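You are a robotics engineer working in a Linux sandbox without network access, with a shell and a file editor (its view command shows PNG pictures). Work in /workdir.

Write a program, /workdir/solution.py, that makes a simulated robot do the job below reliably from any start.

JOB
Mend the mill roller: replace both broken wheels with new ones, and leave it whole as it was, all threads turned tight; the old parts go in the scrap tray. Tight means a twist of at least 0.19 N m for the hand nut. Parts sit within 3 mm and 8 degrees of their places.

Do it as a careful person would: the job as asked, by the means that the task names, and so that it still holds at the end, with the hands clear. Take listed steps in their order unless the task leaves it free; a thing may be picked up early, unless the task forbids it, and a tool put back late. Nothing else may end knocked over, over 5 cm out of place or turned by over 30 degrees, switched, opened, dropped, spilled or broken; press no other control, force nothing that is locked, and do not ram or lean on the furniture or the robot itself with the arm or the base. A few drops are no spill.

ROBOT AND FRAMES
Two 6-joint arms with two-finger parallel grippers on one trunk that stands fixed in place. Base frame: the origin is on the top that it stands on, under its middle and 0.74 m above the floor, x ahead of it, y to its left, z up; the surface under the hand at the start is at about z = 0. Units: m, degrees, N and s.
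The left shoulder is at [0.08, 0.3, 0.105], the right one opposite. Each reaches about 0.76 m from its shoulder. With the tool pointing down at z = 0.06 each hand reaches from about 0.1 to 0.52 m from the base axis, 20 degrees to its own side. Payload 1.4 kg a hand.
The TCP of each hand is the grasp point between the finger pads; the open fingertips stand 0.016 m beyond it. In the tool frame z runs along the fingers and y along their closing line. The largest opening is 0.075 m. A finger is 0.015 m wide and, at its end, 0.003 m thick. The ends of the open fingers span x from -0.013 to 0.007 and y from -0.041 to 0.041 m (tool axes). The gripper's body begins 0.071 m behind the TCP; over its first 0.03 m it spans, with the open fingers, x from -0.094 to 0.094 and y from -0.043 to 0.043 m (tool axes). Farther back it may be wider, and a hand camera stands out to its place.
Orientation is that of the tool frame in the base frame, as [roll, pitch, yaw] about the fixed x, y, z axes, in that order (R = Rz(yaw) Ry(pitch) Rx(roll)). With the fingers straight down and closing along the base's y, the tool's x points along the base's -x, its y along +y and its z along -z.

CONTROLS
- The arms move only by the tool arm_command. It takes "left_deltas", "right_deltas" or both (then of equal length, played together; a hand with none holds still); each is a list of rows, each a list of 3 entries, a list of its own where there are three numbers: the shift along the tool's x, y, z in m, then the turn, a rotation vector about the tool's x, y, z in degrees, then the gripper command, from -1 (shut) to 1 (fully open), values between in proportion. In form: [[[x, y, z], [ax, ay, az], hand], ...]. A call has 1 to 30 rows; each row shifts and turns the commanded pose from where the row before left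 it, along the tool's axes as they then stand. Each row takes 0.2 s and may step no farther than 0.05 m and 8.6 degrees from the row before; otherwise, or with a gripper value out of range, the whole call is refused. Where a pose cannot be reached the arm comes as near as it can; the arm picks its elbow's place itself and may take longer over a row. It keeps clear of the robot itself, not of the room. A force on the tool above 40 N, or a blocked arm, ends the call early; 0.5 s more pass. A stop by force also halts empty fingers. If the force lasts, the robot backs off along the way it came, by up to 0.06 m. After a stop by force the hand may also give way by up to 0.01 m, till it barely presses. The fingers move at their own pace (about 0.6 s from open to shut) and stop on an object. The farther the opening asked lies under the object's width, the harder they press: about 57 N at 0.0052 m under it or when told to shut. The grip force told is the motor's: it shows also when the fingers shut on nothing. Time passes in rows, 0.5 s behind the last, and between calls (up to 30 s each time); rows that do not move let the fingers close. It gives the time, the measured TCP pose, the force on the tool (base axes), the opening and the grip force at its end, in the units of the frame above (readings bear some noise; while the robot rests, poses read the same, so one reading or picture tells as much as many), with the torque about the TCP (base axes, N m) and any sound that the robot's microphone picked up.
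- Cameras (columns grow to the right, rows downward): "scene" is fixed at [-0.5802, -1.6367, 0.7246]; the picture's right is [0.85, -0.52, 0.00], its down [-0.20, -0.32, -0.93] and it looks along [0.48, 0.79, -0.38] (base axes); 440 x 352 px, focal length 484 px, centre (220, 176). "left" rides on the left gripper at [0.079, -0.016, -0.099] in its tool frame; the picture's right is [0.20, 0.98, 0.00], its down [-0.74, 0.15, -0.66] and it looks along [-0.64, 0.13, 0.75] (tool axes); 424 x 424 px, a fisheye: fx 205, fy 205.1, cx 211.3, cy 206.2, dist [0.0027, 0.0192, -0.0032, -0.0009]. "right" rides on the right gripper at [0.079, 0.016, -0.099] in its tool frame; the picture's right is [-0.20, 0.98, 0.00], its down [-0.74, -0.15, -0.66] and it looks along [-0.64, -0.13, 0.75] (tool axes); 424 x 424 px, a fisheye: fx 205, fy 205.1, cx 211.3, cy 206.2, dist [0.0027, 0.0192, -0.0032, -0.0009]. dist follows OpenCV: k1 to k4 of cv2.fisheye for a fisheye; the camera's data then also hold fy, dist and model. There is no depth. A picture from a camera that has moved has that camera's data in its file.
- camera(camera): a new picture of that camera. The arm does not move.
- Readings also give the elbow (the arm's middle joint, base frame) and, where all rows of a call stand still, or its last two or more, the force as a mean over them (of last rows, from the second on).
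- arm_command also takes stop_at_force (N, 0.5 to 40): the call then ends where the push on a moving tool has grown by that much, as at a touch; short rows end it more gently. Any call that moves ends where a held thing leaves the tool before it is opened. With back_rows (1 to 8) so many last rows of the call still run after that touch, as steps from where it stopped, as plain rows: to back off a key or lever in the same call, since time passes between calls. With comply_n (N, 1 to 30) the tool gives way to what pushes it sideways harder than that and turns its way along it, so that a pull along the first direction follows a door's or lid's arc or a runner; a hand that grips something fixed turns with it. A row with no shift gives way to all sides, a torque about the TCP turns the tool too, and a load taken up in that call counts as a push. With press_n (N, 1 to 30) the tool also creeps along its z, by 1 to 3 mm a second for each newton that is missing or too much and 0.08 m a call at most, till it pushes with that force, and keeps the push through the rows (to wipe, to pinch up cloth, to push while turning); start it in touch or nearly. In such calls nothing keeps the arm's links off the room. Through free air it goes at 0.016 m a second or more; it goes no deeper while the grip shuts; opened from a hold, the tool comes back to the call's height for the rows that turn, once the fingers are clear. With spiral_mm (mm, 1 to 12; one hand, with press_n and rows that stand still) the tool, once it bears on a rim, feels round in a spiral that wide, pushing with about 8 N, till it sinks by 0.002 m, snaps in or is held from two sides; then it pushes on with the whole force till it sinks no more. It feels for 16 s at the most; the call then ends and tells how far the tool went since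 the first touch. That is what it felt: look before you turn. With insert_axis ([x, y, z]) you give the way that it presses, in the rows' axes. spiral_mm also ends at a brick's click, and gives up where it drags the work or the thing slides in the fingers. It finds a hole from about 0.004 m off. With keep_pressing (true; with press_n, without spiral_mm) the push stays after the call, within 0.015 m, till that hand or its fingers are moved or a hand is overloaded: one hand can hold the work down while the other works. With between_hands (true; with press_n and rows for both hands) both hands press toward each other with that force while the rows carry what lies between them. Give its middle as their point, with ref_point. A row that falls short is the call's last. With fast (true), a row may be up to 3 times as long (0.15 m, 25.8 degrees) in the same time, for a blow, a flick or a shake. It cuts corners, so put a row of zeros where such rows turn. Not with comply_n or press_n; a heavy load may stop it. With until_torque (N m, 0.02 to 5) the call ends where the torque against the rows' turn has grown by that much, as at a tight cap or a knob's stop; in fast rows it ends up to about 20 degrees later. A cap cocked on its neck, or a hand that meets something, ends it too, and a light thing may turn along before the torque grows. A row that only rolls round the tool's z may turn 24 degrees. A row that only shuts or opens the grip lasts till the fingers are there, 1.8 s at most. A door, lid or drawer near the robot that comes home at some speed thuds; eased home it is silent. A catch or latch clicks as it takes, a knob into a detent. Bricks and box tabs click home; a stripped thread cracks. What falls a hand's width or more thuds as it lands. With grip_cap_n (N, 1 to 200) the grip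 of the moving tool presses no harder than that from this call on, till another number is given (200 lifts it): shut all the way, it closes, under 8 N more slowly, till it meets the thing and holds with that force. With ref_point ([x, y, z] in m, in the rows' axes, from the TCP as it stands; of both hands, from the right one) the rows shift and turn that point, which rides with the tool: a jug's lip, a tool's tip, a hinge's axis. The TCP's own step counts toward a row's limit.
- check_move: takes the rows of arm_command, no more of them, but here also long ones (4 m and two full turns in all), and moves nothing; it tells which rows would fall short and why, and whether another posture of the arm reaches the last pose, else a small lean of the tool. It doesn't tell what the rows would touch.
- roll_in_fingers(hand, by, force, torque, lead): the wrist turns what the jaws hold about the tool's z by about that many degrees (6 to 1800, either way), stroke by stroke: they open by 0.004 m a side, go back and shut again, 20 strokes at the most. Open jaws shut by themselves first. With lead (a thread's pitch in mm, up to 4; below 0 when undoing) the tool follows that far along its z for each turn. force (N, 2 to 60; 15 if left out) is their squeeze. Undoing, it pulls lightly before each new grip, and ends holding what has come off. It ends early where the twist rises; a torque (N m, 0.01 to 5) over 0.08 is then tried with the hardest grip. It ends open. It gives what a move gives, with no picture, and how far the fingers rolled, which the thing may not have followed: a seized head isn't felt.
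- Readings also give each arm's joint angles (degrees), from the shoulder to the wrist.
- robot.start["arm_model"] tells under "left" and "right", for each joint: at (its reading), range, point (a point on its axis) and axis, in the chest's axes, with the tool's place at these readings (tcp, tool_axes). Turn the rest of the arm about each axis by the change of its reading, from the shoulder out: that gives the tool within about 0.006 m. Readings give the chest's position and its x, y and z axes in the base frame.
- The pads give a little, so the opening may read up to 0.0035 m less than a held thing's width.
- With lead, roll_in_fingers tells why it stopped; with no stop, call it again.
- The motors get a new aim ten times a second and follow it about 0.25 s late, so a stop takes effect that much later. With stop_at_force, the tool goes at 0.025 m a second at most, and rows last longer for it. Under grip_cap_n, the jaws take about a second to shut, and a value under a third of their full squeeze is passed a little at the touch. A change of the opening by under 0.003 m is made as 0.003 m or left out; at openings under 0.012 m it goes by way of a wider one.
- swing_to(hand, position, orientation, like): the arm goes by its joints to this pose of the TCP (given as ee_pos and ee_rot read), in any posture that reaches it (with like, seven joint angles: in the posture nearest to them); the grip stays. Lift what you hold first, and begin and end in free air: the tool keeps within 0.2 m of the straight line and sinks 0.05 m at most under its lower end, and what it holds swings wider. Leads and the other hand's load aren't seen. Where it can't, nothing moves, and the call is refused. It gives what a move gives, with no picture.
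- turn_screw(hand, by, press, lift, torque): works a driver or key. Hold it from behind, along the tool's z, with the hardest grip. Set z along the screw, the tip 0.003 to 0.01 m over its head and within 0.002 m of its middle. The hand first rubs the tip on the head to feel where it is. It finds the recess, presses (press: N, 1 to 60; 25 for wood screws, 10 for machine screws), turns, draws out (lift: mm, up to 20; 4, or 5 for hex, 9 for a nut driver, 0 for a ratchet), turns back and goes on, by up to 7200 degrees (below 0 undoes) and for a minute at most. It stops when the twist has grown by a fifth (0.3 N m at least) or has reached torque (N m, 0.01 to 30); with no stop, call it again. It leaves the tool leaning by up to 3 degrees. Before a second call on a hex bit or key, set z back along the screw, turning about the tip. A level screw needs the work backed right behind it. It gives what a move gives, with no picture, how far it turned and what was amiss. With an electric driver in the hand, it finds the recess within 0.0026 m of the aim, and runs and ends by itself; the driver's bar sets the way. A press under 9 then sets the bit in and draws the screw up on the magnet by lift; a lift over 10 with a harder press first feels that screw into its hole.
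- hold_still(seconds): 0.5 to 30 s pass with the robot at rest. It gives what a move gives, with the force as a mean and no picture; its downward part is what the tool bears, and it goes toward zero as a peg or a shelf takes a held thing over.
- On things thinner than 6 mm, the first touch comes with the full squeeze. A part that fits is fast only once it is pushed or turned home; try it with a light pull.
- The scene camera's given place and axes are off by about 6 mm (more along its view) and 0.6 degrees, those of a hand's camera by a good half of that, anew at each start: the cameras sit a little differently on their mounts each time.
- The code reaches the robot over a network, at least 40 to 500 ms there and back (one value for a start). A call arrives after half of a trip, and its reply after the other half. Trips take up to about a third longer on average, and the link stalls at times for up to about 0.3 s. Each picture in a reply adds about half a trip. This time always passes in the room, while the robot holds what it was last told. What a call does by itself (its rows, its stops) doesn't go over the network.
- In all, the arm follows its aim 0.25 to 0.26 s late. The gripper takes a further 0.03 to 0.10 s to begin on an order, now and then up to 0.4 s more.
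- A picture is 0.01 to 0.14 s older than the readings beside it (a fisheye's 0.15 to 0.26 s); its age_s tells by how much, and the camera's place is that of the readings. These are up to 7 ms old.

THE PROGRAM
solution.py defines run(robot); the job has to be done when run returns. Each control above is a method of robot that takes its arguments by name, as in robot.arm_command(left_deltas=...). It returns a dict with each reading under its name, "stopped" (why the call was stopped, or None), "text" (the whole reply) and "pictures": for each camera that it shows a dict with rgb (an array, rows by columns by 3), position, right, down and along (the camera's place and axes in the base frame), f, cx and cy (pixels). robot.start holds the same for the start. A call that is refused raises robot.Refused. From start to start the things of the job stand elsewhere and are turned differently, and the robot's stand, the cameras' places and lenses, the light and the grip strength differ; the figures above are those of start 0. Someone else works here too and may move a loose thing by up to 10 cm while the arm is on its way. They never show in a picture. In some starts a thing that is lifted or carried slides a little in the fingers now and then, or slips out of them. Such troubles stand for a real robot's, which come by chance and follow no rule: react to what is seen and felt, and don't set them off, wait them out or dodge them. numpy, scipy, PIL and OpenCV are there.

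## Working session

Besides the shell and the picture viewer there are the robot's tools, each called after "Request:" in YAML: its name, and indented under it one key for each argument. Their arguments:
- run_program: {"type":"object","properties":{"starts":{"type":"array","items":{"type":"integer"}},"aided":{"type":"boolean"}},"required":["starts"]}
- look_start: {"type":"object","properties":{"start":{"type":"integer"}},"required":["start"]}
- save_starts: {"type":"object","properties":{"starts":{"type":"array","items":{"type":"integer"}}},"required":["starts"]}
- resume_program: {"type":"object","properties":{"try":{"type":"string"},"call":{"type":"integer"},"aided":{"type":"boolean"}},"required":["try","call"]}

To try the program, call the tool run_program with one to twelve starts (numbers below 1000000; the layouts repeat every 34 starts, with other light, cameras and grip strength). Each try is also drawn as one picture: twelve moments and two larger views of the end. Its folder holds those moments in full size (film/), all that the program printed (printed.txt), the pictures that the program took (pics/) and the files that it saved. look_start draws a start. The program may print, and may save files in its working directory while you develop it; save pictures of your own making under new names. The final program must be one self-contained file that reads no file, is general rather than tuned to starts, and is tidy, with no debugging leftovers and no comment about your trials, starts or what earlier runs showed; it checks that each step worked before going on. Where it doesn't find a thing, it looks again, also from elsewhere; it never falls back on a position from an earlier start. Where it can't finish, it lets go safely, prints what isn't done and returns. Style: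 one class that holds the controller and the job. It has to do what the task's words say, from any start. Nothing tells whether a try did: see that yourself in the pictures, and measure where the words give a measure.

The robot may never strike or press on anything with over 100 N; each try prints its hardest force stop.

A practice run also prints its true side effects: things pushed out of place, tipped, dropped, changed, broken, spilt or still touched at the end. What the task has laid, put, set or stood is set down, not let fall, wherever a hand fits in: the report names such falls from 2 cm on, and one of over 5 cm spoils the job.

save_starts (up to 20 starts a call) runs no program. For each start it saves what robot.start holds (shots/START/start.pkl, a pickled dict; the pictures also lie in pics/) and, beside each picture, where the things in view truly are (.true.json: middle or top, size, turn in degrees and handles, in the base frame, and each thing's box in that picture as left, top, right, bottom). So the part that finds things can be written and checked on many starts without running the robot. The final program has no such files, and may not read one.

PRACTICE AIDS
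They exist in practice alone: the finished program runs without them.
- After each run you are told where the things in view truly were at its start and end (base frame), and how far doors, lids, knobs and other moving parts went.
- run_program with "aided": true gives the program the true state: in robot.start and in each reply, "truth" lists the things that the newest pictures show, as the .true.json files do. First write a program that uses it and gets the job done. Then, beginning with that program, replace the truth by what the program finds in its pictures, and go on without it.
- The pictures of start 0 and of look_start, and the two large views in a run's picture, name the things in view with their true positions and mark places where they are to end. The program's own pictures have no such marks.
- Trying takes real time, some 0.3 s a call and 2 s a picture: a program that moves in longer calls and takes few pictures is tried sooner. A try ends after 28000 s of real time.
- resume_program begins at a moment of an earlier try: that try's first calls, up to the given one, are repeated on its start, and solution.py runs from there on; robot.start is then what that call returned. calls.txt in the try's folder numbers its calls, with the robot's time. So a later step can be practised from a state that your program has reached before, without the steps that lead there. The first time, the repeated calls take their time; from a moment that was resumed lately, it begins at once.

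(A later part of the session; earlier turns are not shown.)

```bash
cd /workdir; cat src/f_seeing.py
```

```text
    # ------------------------------------------------------------ seeing

    def look(self):
        picture = self.robot.camera(camera=self.hand)["pictures"][self.hand]
        q = joint_angles(self.hand, compose(camera_pose(picture), invert(self.arm.mount)))
        view = SimpleNamespace(hand=self.hand, q=q, mount=self.arm.mount, gap=float(self.read("finger_gap")),
                               rgb=np.asarray(picture["rgb"], np.uint8), dist=np.array(picture["dist"]),
                               centre=np.array([picture["cx"], picture["cy"]]),
                               focal=np.array([picture["f"], picture["fy"]]))
        view.camera, view.usable = true_camera(view, self.arm.error), open_mask(view, self.arm.error)
        return view

    def look_from(self, pose):
        self.move(pose, rest=2)
        return self.look()

    def note(self, view):
        """Enters a picture in the chart, except where the roller, the robot or a held part hides the table."""
        hiders = [(self.roller[0], 0.034, 0, ROLLER_TOP), (np.zeros(2), 0.055, 0, 0.11),
                  (np.array([-0.03, 0]), 0.05, 0, 0.3),
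                  *((FOOT[hand], 0.055, 0, 0.16 if hand == self.hand else 0.3) for hand in HANDS)]
        if self.held:
            foot, kind = compose(self.tool(), self.held.hold)[0], self.held.kind
            hiders.append((foot, kind.radius + 0.004, foot[2] - 0.003, foot[2] + kind.height + 0.003))
        note_view(self.chart, view, self.wood, hiders)
        update_distances(self.chart, self.covered(self.flat_blocks()))
        return view

    def covered(self, blocks):
        return block_distances(self.chart.cells.reshape(-1, 3), blocks).reshape(self.chart.seen.shape) < 0

    def raise_arms(self):
        """Straight up first and with shut fingers: a hand may start close beside something tall."""
        for self.hand in HANDS:
            position = self.tool()[0]
            direction, radius = azimuth(self.hand, position), np.linalg.norm((position - FOOT[self.hand])[:2])
            self.fingers(0.015)
            self.move(*(self.perch(direction, radius, height, lean=0) for height in (0.18, 0.24, 0.3)), rest=1)
            self.move(self.perch(direction, 0.18, 0.3))
            self.fingers(FULL_GAP)
        return True

    def stow(self):
        self.move(self.perch(azimuth(self.hand, self.tool()[0]), 0.2, 0.32),
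                  self.perch(-45 * INWARD[self.hand], 0.28, 0.32))

    def find_roller(self):
        """Looks round with both hands for the hand nut, and calibrates the nearer arm above it."""
        for direction, radius, height in ((30, 0.17, 0.245), (65, 0.14, 0.245), (0, 0.14, 0.245), (100, 0.18, 0.245),
                                          (45, 0.28, 0.26), (-45, 0.2, 0.3)):
            for hand in HANDS[::-1]:
                self.hand = hand
                view = self.look_from(self.perch(direction * INWARD[hand], radius, height))
                for place, _ in seated_nuts(view, self.arm.error):
                    working, self.hand = sorted(HANDS, key=lambda side: np.linalg.norm(place - FOOT[side]))
                    if np.linalg.norm((place - FOOT[working])[:2]) < 0.42:
                        self.stow()
                        self.hand = working
                        if self.calibrate(place):
                            return True
        raise RuntimeError("the roller was not found")

    def calibrate(self, place):
        direction, radius = azimuth(self.hand, place), np.linalg.norm((place - FOOT[self.hand])[:2])
        self.move(self.perch(direction, max(radius, 0.14), 0.245))
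        views = [self.look_from(self.perch(direction + aside, max(radius + farther, 0.125), height, roll, lean))
                 for aside, farther, height, roll, lean in (
                     (0, 0, 0.225, 0, 17), (0, 0, 0.225, 45, 19), (0, 0, 0.225, 70, 22), (0, 0.03, 0.225, 0, 15),
                     (0, 0, 0.225, -45, 19), (0, 0, 0.225, -70, 22), (-25, -0.06, 0.225, 0, 27),
                     (0, -0.05, 0.25, 0, 35), (25, -0.06, 0.225, 0, 27))]
        found = calibration([views[index] for index in (0, 1, 4, 3, 2, 5, 6, 7, 8)])
        if found is None:
            return False
        self.arm.error, self.roller, nut = found
        for part in self.parts[:len(PILE)]:
            part.pose = nut if part.kind is HAND_NUT else levelled(self.roller, part.seat)
        self.wood, self.chart = wood_colour(views, self.arm.error), new_chart(FOOT[self.hand])
        for view in views:
            view.camera, view.usable = true_camera(view, self.arm.error), open_mask(view, self.arm.error)
            self.note(view)
        return True

    def survey(self, radius, offset):
        """Looks over all of the table within reach where there is room for the hand, and behind the roller."""
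        directions = [INWARD[self.hand] * (angle + offset) for angle in (-65, -30, 5, 40, 75, 110)]
        present = azimuth(self.hand, self.tool()[0])
        if abs(directions[0] - present) > abs(directions[-1] - present):
            directions.reverse()
        views = [view for view in (self.look_over(direction, radius) for direction in directions) if view]
        if views and self.hopper is None:
            self.hopper = hopper_pose(views, self.wood, FOOT[self.hand])
        self.look_over(azimuth(self.hand, self.roller[0]), np.linalg.norm(self.roller[0] - FOOT[self.hand]) + 0.13)

    def look_over(self, direction, radius):
        pose = self.perch(direction, radius, 0.235)
        if self.risk(pose, self.blocks()) >= 8:
            return None
        self.travel(pose)
        view = self.note(self.look())
        self.tray = tray_pose(self.chart) or self.tray
        return view

    def sightings(self, part, ignored=()):
        """Places before and beside the arm that look like this part and that no other part accounts for."""
        others = [other.pose[0] for other in self.parts if other.kind.colour is part.kind.colour
                  and other.pose is not None and other is not part and other is not self.held]
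        return [place for place in patches(self.chart, part.kind, self.covered(self.flat_blocks()))
                if np.linalg.norm(place - FOOT[self.hand]) < 0.62
                and -85 < INWARD[self.hand] * azimuth(self.hand, place) < 140
                and all(np.linalg.norm((place - other)[:2]) > 0.035 for other in [*others, *ignored])]

    def find(self, part):
        """Finds where a part lies, unless that is known: near its last place, else by looking round."""
        if part.pose is not None:
            return
        self.fingers(FULL_GAP)
        last = part.last_place
        if last is not None:
            if np.linalg.norm(last - self.roller[0]) < 0.06:
                part.pose, part.exact = self.seen_on_shaft(part), True
                if part.pose is not None:
                    return
            self.look_over(azimuth(self.hand, last), np.clip(np.linalg.norm(last - FOOT[self.hand]) - 0.08, 0.16, 0.36))
        for attempt, survey in enumerate((*SURVEYS, None)):
            places = self.sightings(part, self.mirages if attempt < 2 else ())
            near = [place for place in places if last is None or np.linalg.norm(place - last) < 0.15]
            if near or places and attempt > 0:
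                part.pose, part.exact = level_pose((near or places)[0], 0, PLATE[2]), False
                part.kind = FALLEN_WHEEL if part.kind is OLD_WHEEL else part.kind
                return
            if survey:
                self.survey(*survey)
        raise RuntimeError(f"a {part.kind.name} was not found")

    def examine(self, view, outline, poses, shifts, swing, spread, alike=(0,)):
        """The exact pose of a part that lies within these shifts and this swing of one of the poses, or None."""
        fit = best_fit(view, outline, poses, shifts, swing, spread, alike)
        return fit.pose if fit.share > 0.5 and fit.good > 20 else None

    def locate(self, view, kind, poses, span, swing, spread=(3, 3, 3, 1, 1, 3)):
        """The exact pose of a part that lies near one of these poses, or None."""
        shifts = grid(around(span, 1.2 * MM), around(span, 1.2 * MM), [0])
        return self.examine(view, kind.outline, poses, shifts, swing, spread, alike_turns(kind))

    def locate_anew(self, view, part):
        """The exact pose of a loose part whose place is known only roughly, or None; it may have fallen over."""
        places = [place for place in self.sightings(part) if np.linalg.norm(place - part.pose[0]) < 0.04]
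        pose = level_pose((places or part.pose)[0])
        if part.kind.colour is is_blue:
            part.kind, pose = nut_posture(view, self.wood, pose[0])
        elif part.upright.upturned and part.last_place is not None:
            part.kind, pose = disc_posture(view, part.upright, resting_poses(part.kind, pose, self.roller))
        poses = resting_poses(part.kind, levelled(pose, 0.0), self.roller)
        return self.locate(view, part.kind, poses, 0.015, 6 if part.kind.tilt else part.kind.period / 2)

    def seen_hold(self, part):
        """How a picture shows the part to sit in the fingers, where it may have slid along the pads."""
        shifts = grid(around(7 * MM, 1.2 * MM), [0], around(7 * MM, 1.2 * MM)) @ part.hold[1]
        pose = self.examine(self.look(), part.kind.close_outline, [compose(self.tool(), part.hold)], shifts, 6,
                            (2, 2, 2, 2, 2, 3))
        return part.hold if pose is None else compose(invert(self.tool()), pose)

    def seen_on_shaft(self, part):
        """The pose in which the part is seen on the shaft, on its seat or caught higher up, or None."""
        radius = np.linalg.norm(self.roller[0] - FOOT[self.hand])
        self.travel(self.perch(azimuth(self.hand, self.roller[0]), radius, 0.21))
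        view, kind = self.look(), part.kind
        shifts = MM * grid(around(3, 1.5), around(3, 1.5), np.arange(0, (STUD_TOP - part.seat) / MM + 1, 2))
        pose = self.examine(view, kind.close_outline, [levelled(self.roller, part.seat)], shifts, kind.period / 2,
                            (2, 2, 2, 2, 2, 3), alike_turns(kind))
        if pose is not None and pose[0][2] < part.seat + 0.004 and kind is not HAND_NUT:
            return levelled(self.roller, part.seat)
        return pose and levelled(pose)
```

```bash
cd /workdir; cat src/g_job.py
```

```text
    # ------------------------------------------------------------ taking and putting

    def shaft_lift(self, height):
        """How far a part has to stay level on its way from this height off the shaft."""
        return max(ENTRY - height, 0.02)

    def grasps(self, kind, pose, blocks, lift):
        """The strain of each way (heading, lean) to hold a part at this pose, the easiest first."""
        return sorted((cost + self.strain(grasp(kind, pose, *way), blocks, kind.opening, lift), *way)
                      for cost, *way in ways_to_hold(kind, pose, azimuth(self.hand, pose[0])))

    def mountings(self, part, hold):
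        """The strain of each tool pose that seats a part which is held like this, the easiest first."""
        blocks, gap = self.blocks([self.roller, part]), part.kind.opening
        tools = [compose(level_pose(self.roller[0], yaw_of(self.roller) + quarter, part.seat), invert(hold))
                 for quarter in range(0, 360, 15 if part.kind is HAND_NUT else 90)]
        lift = self.shaft_lift(part.seat)
        return sorted(((self.strain(tool, blocks, gap, lift), tool) for tool in tools), key=lambda pair: pair[0])

    def best_grasp(self, part, to_mount):
        """The heading and lean that suit both the part's place and, if it can be, the roller."""
        mounted = self.is_mounted(part)
        blocks = self.blocks([part, self.roller] if mounted else [part])
        lift = self.shaft_lift(part.pose[0][2]) if mounted else LIFT
        best = (math.inf,)
        for strain, heading, lean in self.grasps(part.kind, part.pose, blocks, lift):
            if strain >= best[0]:
                break
            if to_mount:
                hold = compose(invert(grasp(part.kind, part.pose, heading, lean)), part.pose)
                strain += min(self.mountings(part, hold)[0][0], REGRASP)
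            best = min(best, (strain, heading, lean))
        if best[0] >= 1000:
            self.lose(part, "can't be reached")
        return best[1:]

    def seize(self, part, pose, lift):
        """Goes down to this grasp from above it, shuts the fingers on the part and lifts it."""
        kind = part.kind
        aim = shifted(pose, 0.0045 * UP) if kind.on_ledge else pose
        self.move(aim, stride=0.012, rest=1)
        self.settle(aim)
        if apart(self.tool(), aim)[0] > 0.004:
            self.barred.append(aim)
        else:
            if kind.on_ledge:
                self.fingers(kind.width + kind.slack + 0.003)
                self.press(2, rows=5)
                part.pose = shifted(part.pose, np.clip((self.tool()[0] - pose[0])[2], -0.004, 0.004) * UP)
            if abs(self.fingers(0, GRIP_FORCE) - kind.width) < kind.slack:
                self.take(part)
            else:
                self.fingers(kind.opening)
        self.rise(pose, lift, stride=0.012, rest=1)
        if not self.held:
            self.lose(part, "was missed by the fingers")

    def take(self, part):
        """Notes how a part sits in the shut fingers, which have drawn it to their middle."""
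        position, axes = compose(invert(self.tool()), part.pose)
        self.held, part.hold = part, (position * [1, 0, 1], axes)

    def take_off(self, part, to_mount):
        """Draws the topmost part off the shaft."""
        lift = HOVER - part.pose[0][2]
        pose = grasp(part.kind, part.pose, *self.best_grasp(part, to_mount))
        above = self.eased(shifted(pose, lift * UP))
        self.fingers(part.kind.opening)
        self.travel(above, rest=1)
        self.settle(above, MM)
        self.seize(part, pose, lift)

    def pick(self, part, to_mount):
        """Takes a loose part, aiming by a picture from above it and another from close by."""
        self.fingers(part.kind.opening)
        for height in (LIFT, LIFT / 2):
            way = self.best_grasp(part, to_mount and part.exact and not part.kind.tilt)
            self.travel(shifted(grasp(part.kind, part.pose, *way), height * UP))
            view = self.note(self.look())
            pose = self.locate(view, part.kind, [part.pose], 0.006, 6) if part.exact else None
            if height == LIFT and (pose is None or pose[0][2] < -0.006):
                pose = self.locate_anew(view, part)
                self.fingers(part.kind.opening)
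            if pose is None:
                self.lose(part, "is not where it was")
            part.pose, part.exact = levelled(pose) if pose[1][2, 2] > 0.99 else pose, True
        self.seize(part, grasp(part.kind, part.pose, *way), LIFT)
        if part.kind.tilt and abs(way[1]) > 30:
            part.kind, part.hold = tipped(part.kind, part.hold, way[1])

    def take_up(self, part, to_mount):
        if not self.is_mounted(part):
            self.pick(part, to_mount)
        elif part.kind is HAND_NUT:
            self.unscrew(part)
        else:
            self.take_off(part, to_mount)

    def let_go(self, height):
        """Opens the fingers round a part that stands at this height."""
        part, self.held = self.held, None
        part.pose, part.exact = levelled(compose(self.tool(), part.hold), height), not part.kind.tilt
        part.kind = part.upright if part.kind.tilt else part.kind
        self.fingers(float(self.read("finger_gap")) + 0.014)

    def easiest_tool(self, place):
        """The strain and tool pose of the easiest way to stand the held part at this place.

        A fallen nut is laid across the arm's reach, where the wrist can lean far to take it again.
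        """
        kind, hold, blocks = self.held.kind, self.held.hold, self.blocks()
        usual = azimuth(self.hand, place) - heading_of(compose(level_pose(place), invert(hold)))
        options, fallen_nut = [], kind.tilt and kind.colour is is_blue
        for roll in (-85, 85) if fallen_nut else around(90, 15):
            pose = place, about_z(usual + roll)
            tool = compose(pose, invert(hold))
            strain = self.strain(tool, blocks, kind.opening, LIFT)
            if fallen_nut:
                strain += self.grasps(kind, pose, blocks, LIFT)[0][0]
            elif kind.tilt:
                strain += self.risk(shifted(tool, pose[1] @ ROLL_OVER), blocks, kind.opening)
            options.append((strain, tool))
        return min(options, key=lambda option: option[0])

    def roll_over(self):
        """Lays a disc that stands on its edge flat on the table; it pivots between the lightly shut fingers."""
        self.fingers(0, PIVOT_FORCE)
        way = ROLL_OVER[0] * compose(self.tool(), self.held.hold)[1][:, 0]
        self.press(6, poses=[shifted(self.tool(), share * way) for share in np.linspace(0, 1, 16)])

    def set_down(self, tool, floor):
        self.move(shifted(tool, 0.009 * UP), stride=0.015, rest=1)
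        self.settle(shifted(tool, 0.009 * UP), 2 * MM, 1)
        self.press(4)
        if self.held.kind.tilt == 90 and self.held.upright.upturned:
            self.roll_over()
        self.let_go(floor)
        self.rise(self.tool(), 0.05)

    def is_free(self, place):
        others = [part.pose[0] for part in self.parts if part.pose is not None and part is not self.held]
        return (chart_value(self.chart, self.chart.bare, place) > self.held.kind.radius + 0.018
                and all(np.linalg.norm((place - other)[:2]) > 0.085 for other in others))

    def park(self):
        """Stands the held part on a bare piece of the table; a hand that leans far stays before the arm."""
        directions = around(100 if self.held.kind.tilt else 130, 5)
        for _ in range(6):
            home = azimuth(self.hand, self.roller[0])
            places = sorted((((radius - 0.27) / 0.06) ** 2 + ((direction - home) / 50) ** 2, direction, radius)
                            for direction, radius in grid(directions, np.arange(0.18, 0.46, 0.02)))
            best = (math.inf,)
            for cost, direction, radius in places:
                place = FOOT[self.hand] + about_z(direction) @ [radius, 0, 0]
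                if cost < best[0] and self.is_free(place):
                    strain, tool = self.easiest_tool(place)
                    crowding = max(0, 1 - chart_value(self.chart, self.chart.bare, place) / 0.07) * 4
                    best = min(best, (cost + 2 * strain + crowding, place, tool), key=lambda option: option[0])
            if best[0] >= 1000:
                self.survey(0.2, 15)
                continue
            _, place, tool = best
            self.travel(shifted(tool, LIFT * UP))
            self.note(self.look())
            if self.is_free(place):
                return self.set_down(tool, 0.0)
        raise RuntimeError("there is no room on the table")

    def scrap(self):
        """Lays the held wheel in the empty half of the tray."""
        for survey in SURVEYS:
            if self.tray is not None:
                halves = [self.tray[0] + side * 0.035 * self.tray[1][:, 0] + TRAY_FLOOR * UP for side in (-1, 1)]
                options = [(*self.easiest_tool(place), place) for place in halves if self.is_tray_floor(place)]
                if options:
                    _, tool, place = min(options, key=lambda option: option[0])
                    self.travel(shifted(tool, LIFT * UP))
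                    self.note(self.look())
                    if self.is_tray_floor(place):
                        return self.set_down(tool, TRAY_FLOOR)
            self.survey(*survey)
        raise RuntimeError("no room in the scrap tray was found")

    def is_tray_floor(self, place):
        points = place + np.concatenate([ring(radius, 16)[0] for radius in (0.012, 0.02, 0.03)])
        return is_red(chart_value(self.chart, self.chart.tint, points)).mean() > 0.8

    def is_in_tray(self, part):
        return self.tray is not None and (np.abs(compose(invert(self.tray), part.pose)[0][:2]) < TRAY[:2]).all()

    def hover_over_shaft(self, part, doubted):
        """Holds the part over the shaft; False if it has to be taken anew.

        The hold as it was taken is truer than its picture, unless that differs much or the hold is doubted.
        """
        for _ in range(3):
            strain, seated = self.mountings(part, part.hold)[0]
            if strain >= REGRASP:
                return False
            self.travel(self.eased(shifted(seated, (HOVER - part.seat) * UP)))
            hold = self.seen_hold(part)
            distance, angle = apart(hold, part.hold)
            if distance < 0.0035 and angle < 6 and not doubted:
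                return True
            part.hold, doubted = hold, False
        return False

    def height_of(self, part):
        return compose(self.tool(), part.hold)[0][2]

    def slide_on(self, part):
        """Slides the held part down the shaft to its seat; False if it has to be taken anew."""
        for twist in (0, 3, -3):
            if not self.hover_over_shaft(part, twist != 0):
                return False
            seated = swung(self.mountings(part, part.hold)[0][1], self.roller[0], twist)
            self.settle(shifted(seated, (HOVER - 0.006 - part.seat) * UP), 0.8 * MM)
            over_square = shifted(seated, (ENTRY - part.seat) * UP)
            self.move(over_square, stride=0.008, rest=1)
            self.settle(over_square, tries=2)
            self.press(6, rows=10)
            if self.height_of(part) > SHAFT_TOP - 0.005:
                self.press(8, rows=4, spiral_mm=3)
            if self.height_of(part) < SHAFT_TOP - 0.005:
                if self.height_of(part) > part.seat + 0.008:
                    self.move(shifted(seated, 0.005 * UP), stride=0.01, rest=1)
                self.press(6)
                if self.height_of(part) < part.seat + 0.003:
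                    self.let_go(part.seat)
                    part.pose = levelled(self.roller, part.seat)
                    self.rise(self.tool(), HOVER - part.seat, stride=0.02)
                    return True
            self.rise(self.tool(), HOVER - self.height_of(part), stride=0.012)
        return False

    # ------------------------------------------------------------ the hand nut

    def free_swing(self, tool, rise):
        """The widest range of headings through which this tool pose can be swung round the shaft."""
        blocks = self.blocks([self.roller])
        headings = azimuth(self.hand, self.roller[0]) + around(85, 2.5)
        poses = [swung(tool, self.roller[0], heading - heading_of(tool)) for heading in headings]
        free = [max(self.risk(shifted(pose, lift * UP), blocks, NUT_OPENING) for lift in (0, rise)) < 4
                for pose in poses]
        return max((headings[run][[0, -1]] for run in ndimage.find_objects(ndimage.label(free)[0])),
                   key=np.ptp, default=headings[[0, 0]])

    def nut_range(self):
        """The lean and the headings between which the hand can best turn the nut."""
        options = []
        for lean in LEANS[LEANS.index(10):]:
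            swings = [self.free_swing(grasp(HAND_NUT, level_pose(self.roller[0], 0, NUT_SEAT), heading, lean), 0.015)
                      for heading in (0, 36)]
            low, high = max(swing[0] for swing in swings), min(swing[1] for swing in swings)
            options.append((high - low - 2 * abs(lean - 15), lean, low, high))
        _, lean, low, high = max(options)
        if high - low < 37:
            raise RuntimeError("there is no room to turn the hand nut")
        return lean, low, high

    def nut_grasp(self, nut, lean, near):
        """The grasp whose heading is nearest to this one; the nut is held along a lobe or against one."""
        return grasp(HAND_NUT, nut.pose, near + wrap(yaw_of(nut.pose) - near, 36), lean)

    def swing(self, angle, lead=0.0):
        """The poses of the tool on its way round the shaft, along a thread of this lead."""
        return [shifted(swung(self.tool(), self.roller[0], part), part / 360 * lead * UP)
                for part in np.linspace(0, angle, 2 + int(abs(angle) / 7.2))[1:]]

    def sight_nut(self, nut):
        """Takes the nut's turn and height on its thread from a picture, and refines the shaft's place by it."""
        pose = self.locate(self.look(), HAND_NUT, [nut.pose], 0.0024, 18, (1, 1, 1.5, 0.5, 0.5, 5))
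        if pose is not None:
            shift = 0.2 * (pose[0] - self.roller[0]) * [1, 1, 0]
            self.roller = shifted(self.roller, shift)
            for part in filter(self.is_mounted, self.parts):
                part.pose = shifted(part.pose, shift)
            nut.pose = level_pose(self.roller[0], yaw_of(pose), np.clip(pose[0][2], NUT_SEAT, STUD_TOP))

    def grip_nut(self, nut, lean, near):
        """Swings the open fingers round the nut to this heading or so, and shuts them on it."""
        aim = self.nut_grasp(nut, lean, near)
        self.move(*self.swing(self.turn_left(heading_of(aim)))[:-1], aim, rest=2)
        self.sight_nut(nut)
        self.settle(self.nut_grasp(nut, lean, heading_of(aim)), 1.2 * MM, 2)
        if abs(self.fingers(0, NUT_FORCE) - HAND_NUT.width) > 0.005:
            self.leave_nut()
            self.lose(nut, "was missed by the fingers")

    def turn_nut(self, nut, angle, rest=0, **options):
        """Turns the gripped nut along its thread; tells why it was stopped, if so."""
        start = self.tool()
        stopped = self.send(self.steps(self.swing(angle, PITCH)) + [STILL] * rest, **options)
        turned = angle + wrap(heading_of(self.tool()) - heading_of(start) - angle)
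        nut.pose = level_pose(self.roller[0], yaw_of(nut.pose) + turned, nut.pose[0][2] + turned / 360 * PITCH)
        return stopped

    def turn_left(self, heading):
        """The turn from the tool's heading to this one."""
        return wrap(heading - heading_of(self.tool()))

    def nut_is_free(self):
        """Pulls lightly at the gripped nut; if the thread holds, the hand comes back."""
        start, pulled = self.tool()[0][2], 0.0
        for pull in (0.005, 0.004, 0.004):
            self.send(self.steps([shifted(self.tool(), pull * UP)]) + [STILL] * 2)
            pulled += pull
            risen, force = self.tool()[0][2] - start, -self.read("force")[2]
            if risen > 0.55 * pulled and force < 8:
                return True
            if risen < 0.65 * pulled and force > 8:
                break
        if risen > 0.005:
            return True
        self.move(shifted(self.tool(), -pulled * UP))
        return False

    def reach_nut(self, nut, lean):
        """Brings the open fingers down round the nut from above."""
        pose = self.nut_grasp(nut, lean, azimuth(self.hand, self.roller[0]))
        self.fingers(NUT_OPENING)
        if np.linalg.norm((self.tool()[0] - pose[0])[:2]) > 0.02:
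            above = self.eased(shifted(pose, 0.035 * UP))
            self.travel(above)
            self.settle(above, MM)
            self.move(pose, stride=0.012)

    def leave_nut(self):
        self.fingers(NUT_OPENING)
        self.move(*self.swing(self.turn_left(azimuth(self.hand, self.roller[0]))))
        self.rise(self.tool(), 0.04, stride=0.015)

    def unscrew(self, nut):
        lean, low, high = self.nut_range()
        self.reach_nut(nut, lean)
        for _ in range(STROKES):
            self.grip_nut(nut, lean, low + 18)
            self.turn_nut(nut, self.turn_left(high), rest=1)
            hold = compose(invert(self.tool()), nut.pose)
            if nut.pose[0][2] > NUT_SEAT + 0.005 and self.nut_is_free():
                nut.pose = compose(self.tool(), hold)
                self.take(nut)
                return self.rise(self.tool(), 0.015, stride=0.01)
            self.fingers(NUT_OPENING)
        raise RuntimeError("the hand nut does not come off")

    def start_thread(self, nut):
        """Sets the held nut on the stud and turns it until the thread holds it; it takes only when well centred."""
        for attempt, offset in enumerate([np.zeros(3), *ring(0.0015, 4)[0]]):
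            if not self.hover_over_shaft(nut, attempt == 2):
                return False
            centre = self.roller[0] + offset
            level = compose(level_pose(centre, 0, STUD_TOP), invert(nut.hold))
            low, high = self.free_swing(level, 0.008)
            poses = [swung(level, centre, heading - heading_of(level))
                     for heading in np.linspace(high, low, 2 + int((high - low) / 20))]
            self.move(shifted(poses[0], 0.008 * UP), rest=1)
            self.settle(shifted(poses[0], 0.004 * UP))
            self.press(4)
            for pose in poses[1:]:
                self.press(4, rows=2, poses=[shifted(pose, (self.tool()[0] - pose[0]) * UP)])
            nut.pose = level_pose(self.roller[0], yaw_of(compose(self.tool(), nut.hold)), STUD_TOP)
            if not self.nut_is_free():
                self.held = None
                return True
            self.rise(self.tool(), 0.004)
        return False

    def tighten(self, nut):
        """Runs the nut down its thread and turns it on until it takes well over the twist asked for."""
        lean, low, high = self.nut_range()
        self.reach_nut(nut, lean)
        running = [0.1]
        for _ in range(STROKES):
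            self.grip_nut(nut, lean, high - 18)
            if not self.turn_nut(nut, self.turn_left(low), rest=1, until_torque=0.2):
                running.append(self.read("ft_torque")[2])
            elif nut.pose[0][2] < NUT_SEAT + 0.003:
                self.fingers(0)
                while self.turn_left(low) < -3:
                    self.turn_nut(nut, -3, rest=2)
                    if self.read("ft_torque")[2] > max(np.median(running), 0.1) + TIGHT:
                        return self.leave_nut()
            self.fingers(NUT_OPENING)
        raise RuntimeError("the hand nut does not get tight")

    # ------------------------------------------------------------ the job

    def take_stock(self):
        """Looks over the table for the new wheels, the tray and whatever stands in the way."""
        self.survey(*SURVEYS[0])
        for part in self.parts:
            self.find(part)
        return True

    def remove(self, part):
        """Takes a part off the roller, and lays it in the tray or on the table."""
        broken = part.kind.colour is is_rusty
        if not self.held:
            self.find(part)
            if broken and self.is_in_tray(part):
                return True
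            self.take_up(part, False)
        (self.scrap if broken else self.park)()
        return True

    def mount(self, part):
        """Puts a part on the roller; if it had fallen over or doesn't go on, it is set down to be taken anew."""
        self.find(part)
        if not self.is_seated(part):
            if not self.held:
                self.take_up(part, True)
            if part.kind.tilt or not (self.start_thread if part.kind is HAND_NUT else self.slide_on)(part):
                self.park()
                return False
        if part.kind is HAND_NUT:
            self.tighten(part)
        return True

    def withdraw(self):
        """Sets down what is still held, and takes the hand up and away from the work."""
        if self.held:
            self.park()
        self.fingers(FULL_GAP)
        if self.roller is not None:
            self.travel(self.perch(azimuth(self.hand, self.roller[0]), 0.18, 0.28))
        return True

    def persist(self, step):
        """Tries a step until it tells that it is done; False if it can't be done."""
        for _ in range(12):
            try:
                if step():
                    return True
            except (InterruptedError, self.robot.Refused) as trouble:
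                print(f"Trying again: {trouble}")
            except RuntimeError as trouble:
                print(f"Giving up: {trouble}")
                break
        return False

    def mend(self):
        pile, new_wheels = self.parts[:len(PILE)], self.parts[len(PILE):]
        rebuilt = sorted([part for part in pile if part.kind is not OLD_WHEEL] + new_wheels, key=lambda part: part.seat)
        tasks = [("raise the arms", self.raise_arms), ("find the roller", self.find_roller),
                 ("find the new wheels", self.take_stock),
                 *((f"take off the {part.kind.name}", partial(self.remove, part)) for part in pile),
                 *((f"put on the {part.kind.name}", partial(self.mount, part)) for part in rebuilt)]
        while tasks and self.persist(tasks[0][1]):
            del tasks[0]
        left = [name for name, _ in tasks] + ([] if self.persist(self.withdraw) else ["take the hand clear"])
        print(f"Not done: {', '.join(left)}." if left else "The roller is mended.")


def run(robot):
    RollerRepair(robot).mend()
```

```bash
cd /workdir; cat src/b_edges.py src/c_models.py
```

```text
# ---------------------------------------------------------------- pictures and edge fitting

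def camera_pose(picture):
    axes = np.stack([picture["right"], picture["down"], picture["along"]], 1)
    return np.array(picture["position"]), Rotation.from_matrix(axes).as_matrix()


def true_mount(view, error):
    return nudged(view.mount, np.r_[view.mount[1].T @ error[11:14], error[14:17]])


def true_camera(view, error):
    return compose(true_tool(view.hand, view.q, error), true_mount(view, error))


def project(view, points):
    """Pixels of points given in the camera's axes."""
    radius = np.hypot(points[..., 0], points[..., 1]) + 1e-12
    angle = np.minimum(np.arctan2(radius, points[..., 2]), 1.4)
    bent = angle * np.polyval([*view.dist[::-1], 1.0], angle * angle)
    return view.centre + view.focal * points[..., :2] * (bent / radius)[..., None]


def pixels(view, camera, points):
    return project(view, (points - camera[0]) @ camera[1])


def sight_lines(view, camera, uv):
    offset = (np.asarray(uv, float) - view.centre) / view.focal
    bent = np.linalg.norm(offset, axis=-1, keepdims=True) + 1e-12
    angle = bent
    for _ in range(8):
        angle = bent / np.polyval([*view.dist[::-1], 1.0], angle * angle)
    return np.concatenate([offset / bent * np.sin(angle), np.cos(angle)], -1) @ camera[1].T


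def on_level(view, camera, uv, height):
    ray = sight_lines(view, camera, uv)
    return camera[0] + ray * ((height - camera[0][2]) / np.minimum(ray[..., 2:], -1e-6))


def all_pixels(view):
    return grid(np.arange(view.rgb.shape[0]), np.arange(view.rgb.shape[1]))[:, ::-1].reshape(*view.rgb.shape[:2], 2)


def lens_mask(view):
    uv = all_pixels(view)
    size = np.array(view.rgb.shape[1::-1])
    return (np.linalg.norm(uv - size / 2, axis=-1) < 0.525 * size[0]) & ((uv > 3) & (uv < size - 4)).all(-1)


def open_mask(view, error):
    """The pixels that show the room and not the hand."""
    mount = true_mount(view, error)
    rays = sight_lines(view, mount, all_pixels(view)[::4, ::4])
    hand = np.kron(rays[..., 2] < -0.6 * rays[..., 0], np.ones((4, 4))).astype(np.uint8)
    corners = np.concatenate([FINGER, FINGER * [1, 0, 1], MM * np.array([[-75, 0, -60], [6, 27, -60]])])
    for side in (-1, 1):
        uv = pixels(view, mount, (corners + [0, view.gap / 2, 0]) * [1, side, 1])
        cv2.fillConvexPoly(hand, cv2.convexHull(np.rint(uv).astype(np.int32)), 1)
    return lens_mask(view) & (cv2.dilate(hand, np.ones((5, 5), np.uint8)) == 0)


def sample(image, uv):
    height, width = image.shape[:2]
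    u, v = np.clip(uv[..., 0], 0, width - 1.001), np.clip(uv[..., 1], 0, height - 1.001)
    column, row = u.astype(int), v.astype(int)
    a, b = (u - column)[..., None], (v - row)[..., None]
    return ((image[row, column] * (1 - a) + image[row, column + 1] * a) * (1 - b)
            + (image[row + 1, column] * (1 - a) + image[row + 1, column + 1] * a) * b)


def within(mask, uv):
    column, row = np.rint(uv[..., 0]).astype(int), np.rint(uv[..., 1]).astype(int)
    inside = (column >= 0) & (row >= 0) & (column < mask.shape[1]) & (row < mask.shape[0])
    return inside & mask[row * inside, column * inside]


def edges(points, tangents, contrast, keep=True, tag=""):
    """Edge samples. Outside is to the right of the tangent as the camera sees it; contrast is
    the colour change expected from inside to outside, or zeros for any change."""
    points = np.asarray(points, float)
    keep = np.broadcast_to(keep, len(points))
    return SimpleNamespace(points=points[keep], tangents=np.broadcast_to(tangents, points.shape)[keep],
                           contrast=np.broadcast_to(contrast, points.shape)[keep],
                           tags=np.full(keep.sum(), tag, object))


def joined(*groups):
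    return SimpleNamespace(**{name: np.concatenate([getattr(group, name) for group in groups])
                              for name in ("points", "tangents", "contrast", "tags")})


def edge_pixels(view, camera, outline):
    """Where the edge samples lie in the picture, and their outward normals there."""
    uv = pixels(view, camera, outline.points)
    along = pixels(view, camera, outline.points + 1e-4 * outline.tangents) - uv
    along /= np.linalg.norm(along, axis=1, keepdims=True) + 1e-12
    return uv, along[:, ::-1] * [-1, 1]


def edge_strengths(view, uv, normals, contrast, steps):
    """How strongly the colour changes as expected, at each step along each normal."""
    across = normals[:, ::-1] * [1, -1]
    spots = (uv[:, None, None] + steps[None, :, None, None] * normals[:, None, None]
             + np.array([-0.7, 0, 0.7])[None, None, :, None] * across[:, None, None])
    profile = sample(view.rgb, spots).mean(2)
    slope = 2 * ndimage.gaussian_filter1d(profile, 1.2, axis=1, order=1)
    signed = (slope * contrast[:, None]).sum(-1)
    strength = np.where(contrast.any(1)[:, None], signed, np.linalg.norm(slope, axis=-1))
    return strength / (profile.mean((1, 2))[:, None] + 20)


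def match_edges(view, camera, outline, reach, usable):
    """Finds each edge sample in the picture, within reach pixels of where it is expected."""
    uv, normals = edge_pixels(view, camera, outline)
    shown = within(usable, uv)
    uv, normals = uv[shown], normals[shown]
    steps = np.arange(-reach - 2, reach + 2.01, 0.5)
    strength = edge_strengths(view, uv, normals, outline.contrast[shown], steps)
    score = strength * np.exp(-0.5 * (steps / reach) ** 2)
    score[:, :4] = score[:, -4:] = -1
    rows, best = np.arange(len(uv)), score.argmax(1)
    before, peak, after = strength[rows, best - 1], strength[rows, best], strength[rows, best + 1]
    offset = 0.5 * (before - after) / np.minimum(before - 2 * peak + after, -1e-9)
    found = (np.abs(offset) <= 1) & (peak > 0.025)
    return SimpleNamespace(points=outline.points[shown], normals=normals, tags=outline.tags[shown],
                           uv=uv + (steps[best] + 0.5 * np.clip(offset, -1, 1))[:, None] * normals,
                           weights=found * np.clip(peak / 0.08, 0, 1))


def misfit(view, camera, match):
    return ((pixels(view, camera, match.points) - match.uv) * match.normals).sum(1)


def fit_edges(sights, x, spread, reaches, prior=None):
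    """Adjusts x so that model outlines fall on the pictures' edges.

    A sight is (view, camera, outline, usable): camera(x) is the camera's pose in the model's
    frame, outline(eye) the edges seen from there, usable the pixels that may show them.
    """
    x, spread = np.array(x, float), np.asarray(spread, float)
    prior = x.copy() if prior is None else prior
    for reach in reaches:
        matches = [match_edges(view, camera(x), outline(camera(x)[0]), reach, usable)
                   for view, camera, outline, usable in sights]
        trust = np.concatenate([match.weights for match in matches])

        def misfits(y):
            return np.concatenate([misfit(view, camera(y), match)
                                   for (view, camera, _, _), match in zip(sights, matches)])

        errors = misfits(x)
        slopes = np.stack([misfits(x + step) - errors for step in 0.01 * np.diag(spread)], 1) / 0.01
        step = np.zeros(len(x))
        for scale in (0.6 * reach, 0.4 * reach, 0.25 * reach, 0.2 * reach):
            weights = trust / (1 + ((errors + slopes @ step) / scale) ** 2) / 0.5 ** 2
            stiffness = slopes.T @ (weights[:, None] * slopes) + np.eye(len(x))
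            step = -np.linalg.solve(stiffness, slopes.T @ (weights * errors) + (x - prior) / spread)
        x += step * spread
    errors = misfits(x)
    good = (np.abs(errors) < 0.7) & (trust > 0)
    tags = np.concatenate([match.tags for match in matches])
    return SimpleNamespace(x=x, good=int(good.sum()), share=good.sum() / max(len(good), 1),
                           shares={tag: good[tags == tag].mean() for tag in set(tags)},
                           spread=spread * np.sqrt(np.diag(np.linalg.inv(stiffness))), matches=matches)


def fit_pose(view, camera, outline, pose, spread, usable, reaches=(3, 2, 2)):
    """Refines the pose of one thing in one picture."""
    fit = fit_edges([(view, lambda x: compose(invert(nudged(pose, x)), camera), outline, usable)],
                    np.zeros(6), spread, reaches)
    fit.pose = nudged(pose, fit.x)
    return fit


def search_pose(view, camera, outline, pose, shifts, turns, usable, blur=1.2):
    """Of all these turns about the thing's z and shifts, the pose whose outline fits best."""
    smooth = cv2.GaussianBlur(view.rgb.astype(np.float32), (0, 0), blur)
    level = smooth.mean(2, keepdims=True) + 20
    slopes = np.dstack([np.gradient(smooth, axis=1) / level, np.gradient(smooth, axis=0) / level])
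    results = []
    for angle in turns:
        turned = pose[0], pose[1] @ about_z(angle)
        local = compose(invert(turned), camera)
        model = outline(local[0])
        normals = edge_pixels(view, local, model)[1]
        uv = pixels(view, local, model.points[None] + shifts[:, None])
        found = sample(slopes, uv)
        slope = found[..., :3] * normals[:, :1] + found[..., 3:] * normals[:, 1:]
        strength = np.where(model.contrast.any(1), (slope * model.contrast).sum(-1), np.linalg.norm(slope, axis=-1))
        scores = (np.clip(strength / 0.15, -1, 1) * within(usable, uv)).mean(1)
        results.append((scores.max(), shifted(turned, turned[1] @ shifts[scores.argmax()])))
    return max(results, key=lambda result: result[0])[1]


def best_fit(view, outline, poses, shifts, swing, spread, alike):
    """The best fit of an outline within these shifts and this swing of one of the poses.

    Of the turns at which a part looks alike, the one at which its bore fits too is taken.
    """
    poses = [search_pose(view, view.camera, outline, pose, shifts, around(swing, 3), view.usable) for pose in poses]
    return max((fit_pose(view, view.camera, outline, compose(pose, level_pose((0, 0), angle)), spread, view.usable)
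                for pose in poses for angle in alike), key=lambda fit: fit.good)


def grid(*axes):
    return np.stack(np.meshgrid(*axes, indexing="ij"), -1).reshape(-1, len(axes))


def around(span, step):
    return step * np.arange(-round(span / step), round(span / step) + 1)


# ---------------------------------------------------------------- outlines of the things

BRIGHTER = np.array([0.65, 0.6, 0.3])
LESS_GREEN = np.array([1.0, -0.7, 0.0])
LESS_BLUE = np.array([0.6, 0.2, -0.8])
LESS_PALE = np.array([0.1, -0.2, -0.95])
LESS_YELLOW = np.array([-0.3, -0.45, 0.85])
ANY_CHANGE = np.zeros(3)

PLATE = (0.07, 0.055, 0.012)
FLANGE = (0.036, 0.016)
BORE = 0.0167
NUT_SEAT = 0.1485
ROLLER_TOP = 0.176
SHAFT_TOP = 0.148
STUD_TOP = 0.158
PITCH = 0.0015
# The radius and top of the shaft, and of the spacers and the wheels that stay on it.
BARE_ROLLER = ((0.012, STUD_TOP), (0.016, 0.08), (0.029, 0.061))
TRAY = (0.08, 0.06, 0.03)
TRAY_FLOOR = 0.004
HOPPER = (0.132, 0.143)
WHEEL = SimpleNamespace(height=0.017, disc=0.0073, hub=0.0158,
                        tooth=[(21.0, -19.9), (26.8, -7.1), (28.7, -0.6), (28.8, 5.5), (21.0, 9.3)])
SPACER = SimpleNamespace(height=0.0094, radius=0.0147)
GEAR = SimpleNamespace(height=0.0147, disc=0.0091, tooth=[(25.6, -4.5), (28.1, -1.4), (28.2, 2.7), (25.7, 6.0)])
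NUT = SimpleNamespace(mean_radius=0.0212, wave=0.00267, lobes=(0.0157, 0.0261),
                      middle=0.0203, stem=0.0117, insert=0.0072)


def ring(radius, count):
    angles = np.linspace(0, 2 * np.pi, count, endpoint=False)
    radial = np.stack([np.cos(angles), np.sin(angles), 0 * angles], 1)
    return radius * radial, np.cross(UP, radial)


def polyline(corners, counts, margin=0.1):
    """Points and tangents along the stretches between consecutive corners."""
    points, tangents = [], []
    for a, b, count in zip(corners[:-1], corners[1:], counts):
        shares = np.linspace(margin, 1 - margin, count) if count > 1 else np.full(count, 0.5)
        points.append(a + shares[:, None] * (b - a))
        tangents.append(np.tile((b - a) / np.linalg.norm(b - a), (count, 1)))
    return np.concatenate(points), np.concatenate(tangents)


def rectangle(half_x, half_y, count, margin=0.1):
    corners = np.array([[1, -1, 0], [1, 1, 0], [-1, 1, 0], [-1, -1, 0], [1, -1, 0]]) * [half_x, half_y, 0]
    return polyline(corners, [count] * 4, margin)


def facing(eye, points, tangents):
    """Whether the wall under a counter-clockwise contour is turned toward the eye."""
    return ((eye - points) * np.cross(tangents, UP)).sum(1) > 0


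def on_near_side(eye, points):
    return ((eye - points)[:, :2] * points[:, :2]).sum(1) > 0


def silhouette(eye, points, tangents, bottom, top):
    """The outline of an upright prism: its foot where it faces the eye, else its top."""
    return points + np.where(facing(eye, points, tangents), bottom, top)[:, None] * UP


def behind(eye, points, radius, bottom, top, centre=(0.0, 0.0)):
    """Whether an upright cylinder stands between the eye and each point."""
    start, way = points[:, :2] - centre, eye - points
    rise = np.where(np.abs(way[:, 2]) < 1e-6, 1e-6, way[:, 2])
    ends = np.sort(np.clip((np.array([[bottom], [top]]) - points[:, 2]) / rise, 0, 1), axis=0)
    nearest = np.clip(-(start * way[:, :2]).sum(1) / ((way[:, :2] ** 2).sum(1) + 1e-12), *ends)
    return (ends[1] > ends[0]) & (np.linalg.norm(start + nearest[:, None] * way[:, :2], axis=1) < radius)


def finger_outline(eye):
    groups = []
    for side in (-1, 1):
        points, tangents = polyline((FINGER + [0, FULL_GAP / 2, 0]) * [1, side, 1], (16, 2, 1, 7, 12))
        groups.append(edges(points, -side * tangents, BRIGHTER, points[:, 2] > -0.032 - (points[:, 0] > 0)))
    return joined(*groups)


def stand_outline(eye, pile_top=ROLLER_TOP):
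    """The base plate and the green flange on it."""
    points, tangents = rectangle(*PLATE[:2], 24, 0.04)
    points = silhouette(eye, points, tangents, 0, PLATE[2])
    plate = edges(points, tangents, BRIGHTER, ~behind(eye, points, 0.031, 0.02, pile_top), "plate")
    points, tangents = ring(FLANGE[0], 48)
    points = silhouette(eye, points, tangents, PLATE[2], FLANGE[1])
    return joined(plate, edges(points, tangents, LESS_GREEN, ~behind(eye, points, 0.031, 0.02, pile_top), "flange"))


def knob_contour():
    angles = np.linspace(0, 2 * np.pi, 80, endpoint=False)
    points = ring(1.0, 80)[0] * (NUT.mean_radius + NUT.wave * np.cos(5 * angles))[:, None]
    tangents = np.roll(points, -1, 0) - np.roll(points, 1, 0)
    return points, tangents / np.linalg.norm(tangents, axis=1, keepdims=True)


def nut_outline(eye):
    """The five-lobed knob, with its foot at the origin and a lobe along x."""
    points, tangents = knob_contour()
    return edges(silhouette(eye, points, tangents, *NUT.lobes), tangents, LESS_BLUE,
                 facing(eye, points, tangents) == on_near_side(eye, points), "nut")


def prism_outline(eye, points, tangents, ends, hiders):
    """The outline of a blue prism seen from any side, where no cylinder (radius, bottom, top) overlaps it."""
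    walls = facing(eye, points, tangents)
    lines = [(points + end * UP, tangents * np.sign(eye[2] - end), walls != (side * (eye[2] - end) > 0))
             for end, side in zip(ends, (-1, 1))]
    lines += [(points + height * UP, np.outer(2 * walls - 1, UP), walls != np.roll(walls, -1))
              for height in np.linspace(*ends, 7)[1:-1]]
    groups = []
    for spots, along, keep in lines:
        overlapped = np.any([behind(eye, 2 * spots - eye, *hider) for hider in hiders], 0)
        groups.append(edges(spots, along, LESS_BLUE, keep & ~overlapped))
    return joined(*groups)


def tilted_nut_outline(eye, tilt, height):
    """The nut tilted about y, with the middle of its knob at this height over the origin."""
    axes = about_y(tilt) @ about_z(180)
    foot = height * UP - NUT.middle * axes[:, 2]
    eye = (eye - foot) @ axes
    # The knob's edge is rounded, so it looks the thinner the more its face is turned to the eye.
    steepness = abs(eye[2] - NUT.middle) / np.linalg.norm(eye - NUT.middle * UP)
    rim = NUT.middle + np.array([-0.003, 0.003]) * (1 + math.sqrt((1 - steepness) / (1 + steepness)))
    knob, tangents = knob_contour()
    insert, along = ring(NUT.insert, 16)
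    outline = joined(prism_outline(eye, 1.04 * knob, tangents, rim, [(NUT.stem, 0, NUT.middle), (0.018, *rim)]),
                     prism_outline(eye, *ring(NUT.stem, 36), (0, rim[0]), [(NUT.mean_radius, *rim)]),
                     edges(insert, -along, -LESS_BLUE, eye[2] < -0.3 * np.linalg.norm(eye)))
    return edges(foot + outline.points @ axes.T, outline.tangents @ axes.T, outline.contrast)


def toothed(tooth, count, samples):
    """The contour of count teeth, each given by its corners as (radius in mm, angle)."""
    corners = [about_z(angle + 360 * k / count)[:, 0] * radius * MM for k in range(count) for radius, angle in tooth]
    return polyline(np.array(corners + corners[:1]), samples * count, 0.25)


def bore_outline(height, contrast, samples=7):
    points, tangents = rectangle(BORE / 2, BORE / 2, samples, 0.15)
    return edges(points + height * UP, -tangents, contrast)


def wheel_outline(eye, contrast=LESS_PALE):
    """The top faces of a crusher wheel; its shiny sides take the colour of the table."""
    points, tangents = toothed(WHEEL.tooth, 8, [2, 2, 1, 3, 3])
    points = points + WHEEL.disc * UP
    teeth = edges(points, tangents, contrast, ~behind(eye, points, WHEEL.hub + MM, 0, WHEEL.height))
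    return joined(teeth, bore_outline(WHEEL.height, contrast))


def close_wheel_outline(eye):
    points, tangents = toothed(WHEEL.tooth, 8, [2, 2, 1, 3, 3])
    hub, along = ring(WHEEL.hub, 36)
    return joined(wheel_outline(eye, ANY_CHANGE),
                  edges(points, tangents, ANY_CHANGE, on_near_side(eye, points) & facing(eye, points, tangents)),
                  edges(hub + WHEEL.height * UP, along, ANY_CHANGE, ~facing(eye, hub, along)))


def upturned_wheel_outline(eye):
    points, tangents = toothed([(radius, -angle) for radius, angle in WHEEL.tooth[::-1]], 8, [3, 1, 2, 2, 3])
    return joined(edges(points + WHEEL.height * UP, tangents, LESS_PALE), bore_outline(WHEEL.height, LESS_PALE))


def broken_wheel_outline(eye):
    """Some of its teeth are missing, but its bore looks the same whichever side is up."""
    return bore_outline(WHEEL.height, ANY_CHANGE, 10)


def spacer_outline(eye, contrast=LESS_YELLOW):
    points, tangents = ring(SPACER.radius, 48)
    return joined(edges(silhouette(eye, points, tangents, 0, SPACER.height), tangents, contrast),
                  bore_outline(SPACER.height, contrast))


def gear_outline(eye, contrast=BRIGHTER, raised=0.0):
    points, tangents = toothed(GEAR.tooth, 20, [1, 1, 1, 1])
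    outer = facing(eye, points, tangents) == on_near_side(eye, points)
    return joined(edges(silhouette(eye, points, tangents, raised, raised + GEAR.disc), tangents, contrast, outer),
                  bore_outline(GEAR.height, ANY_CHANGE))
```

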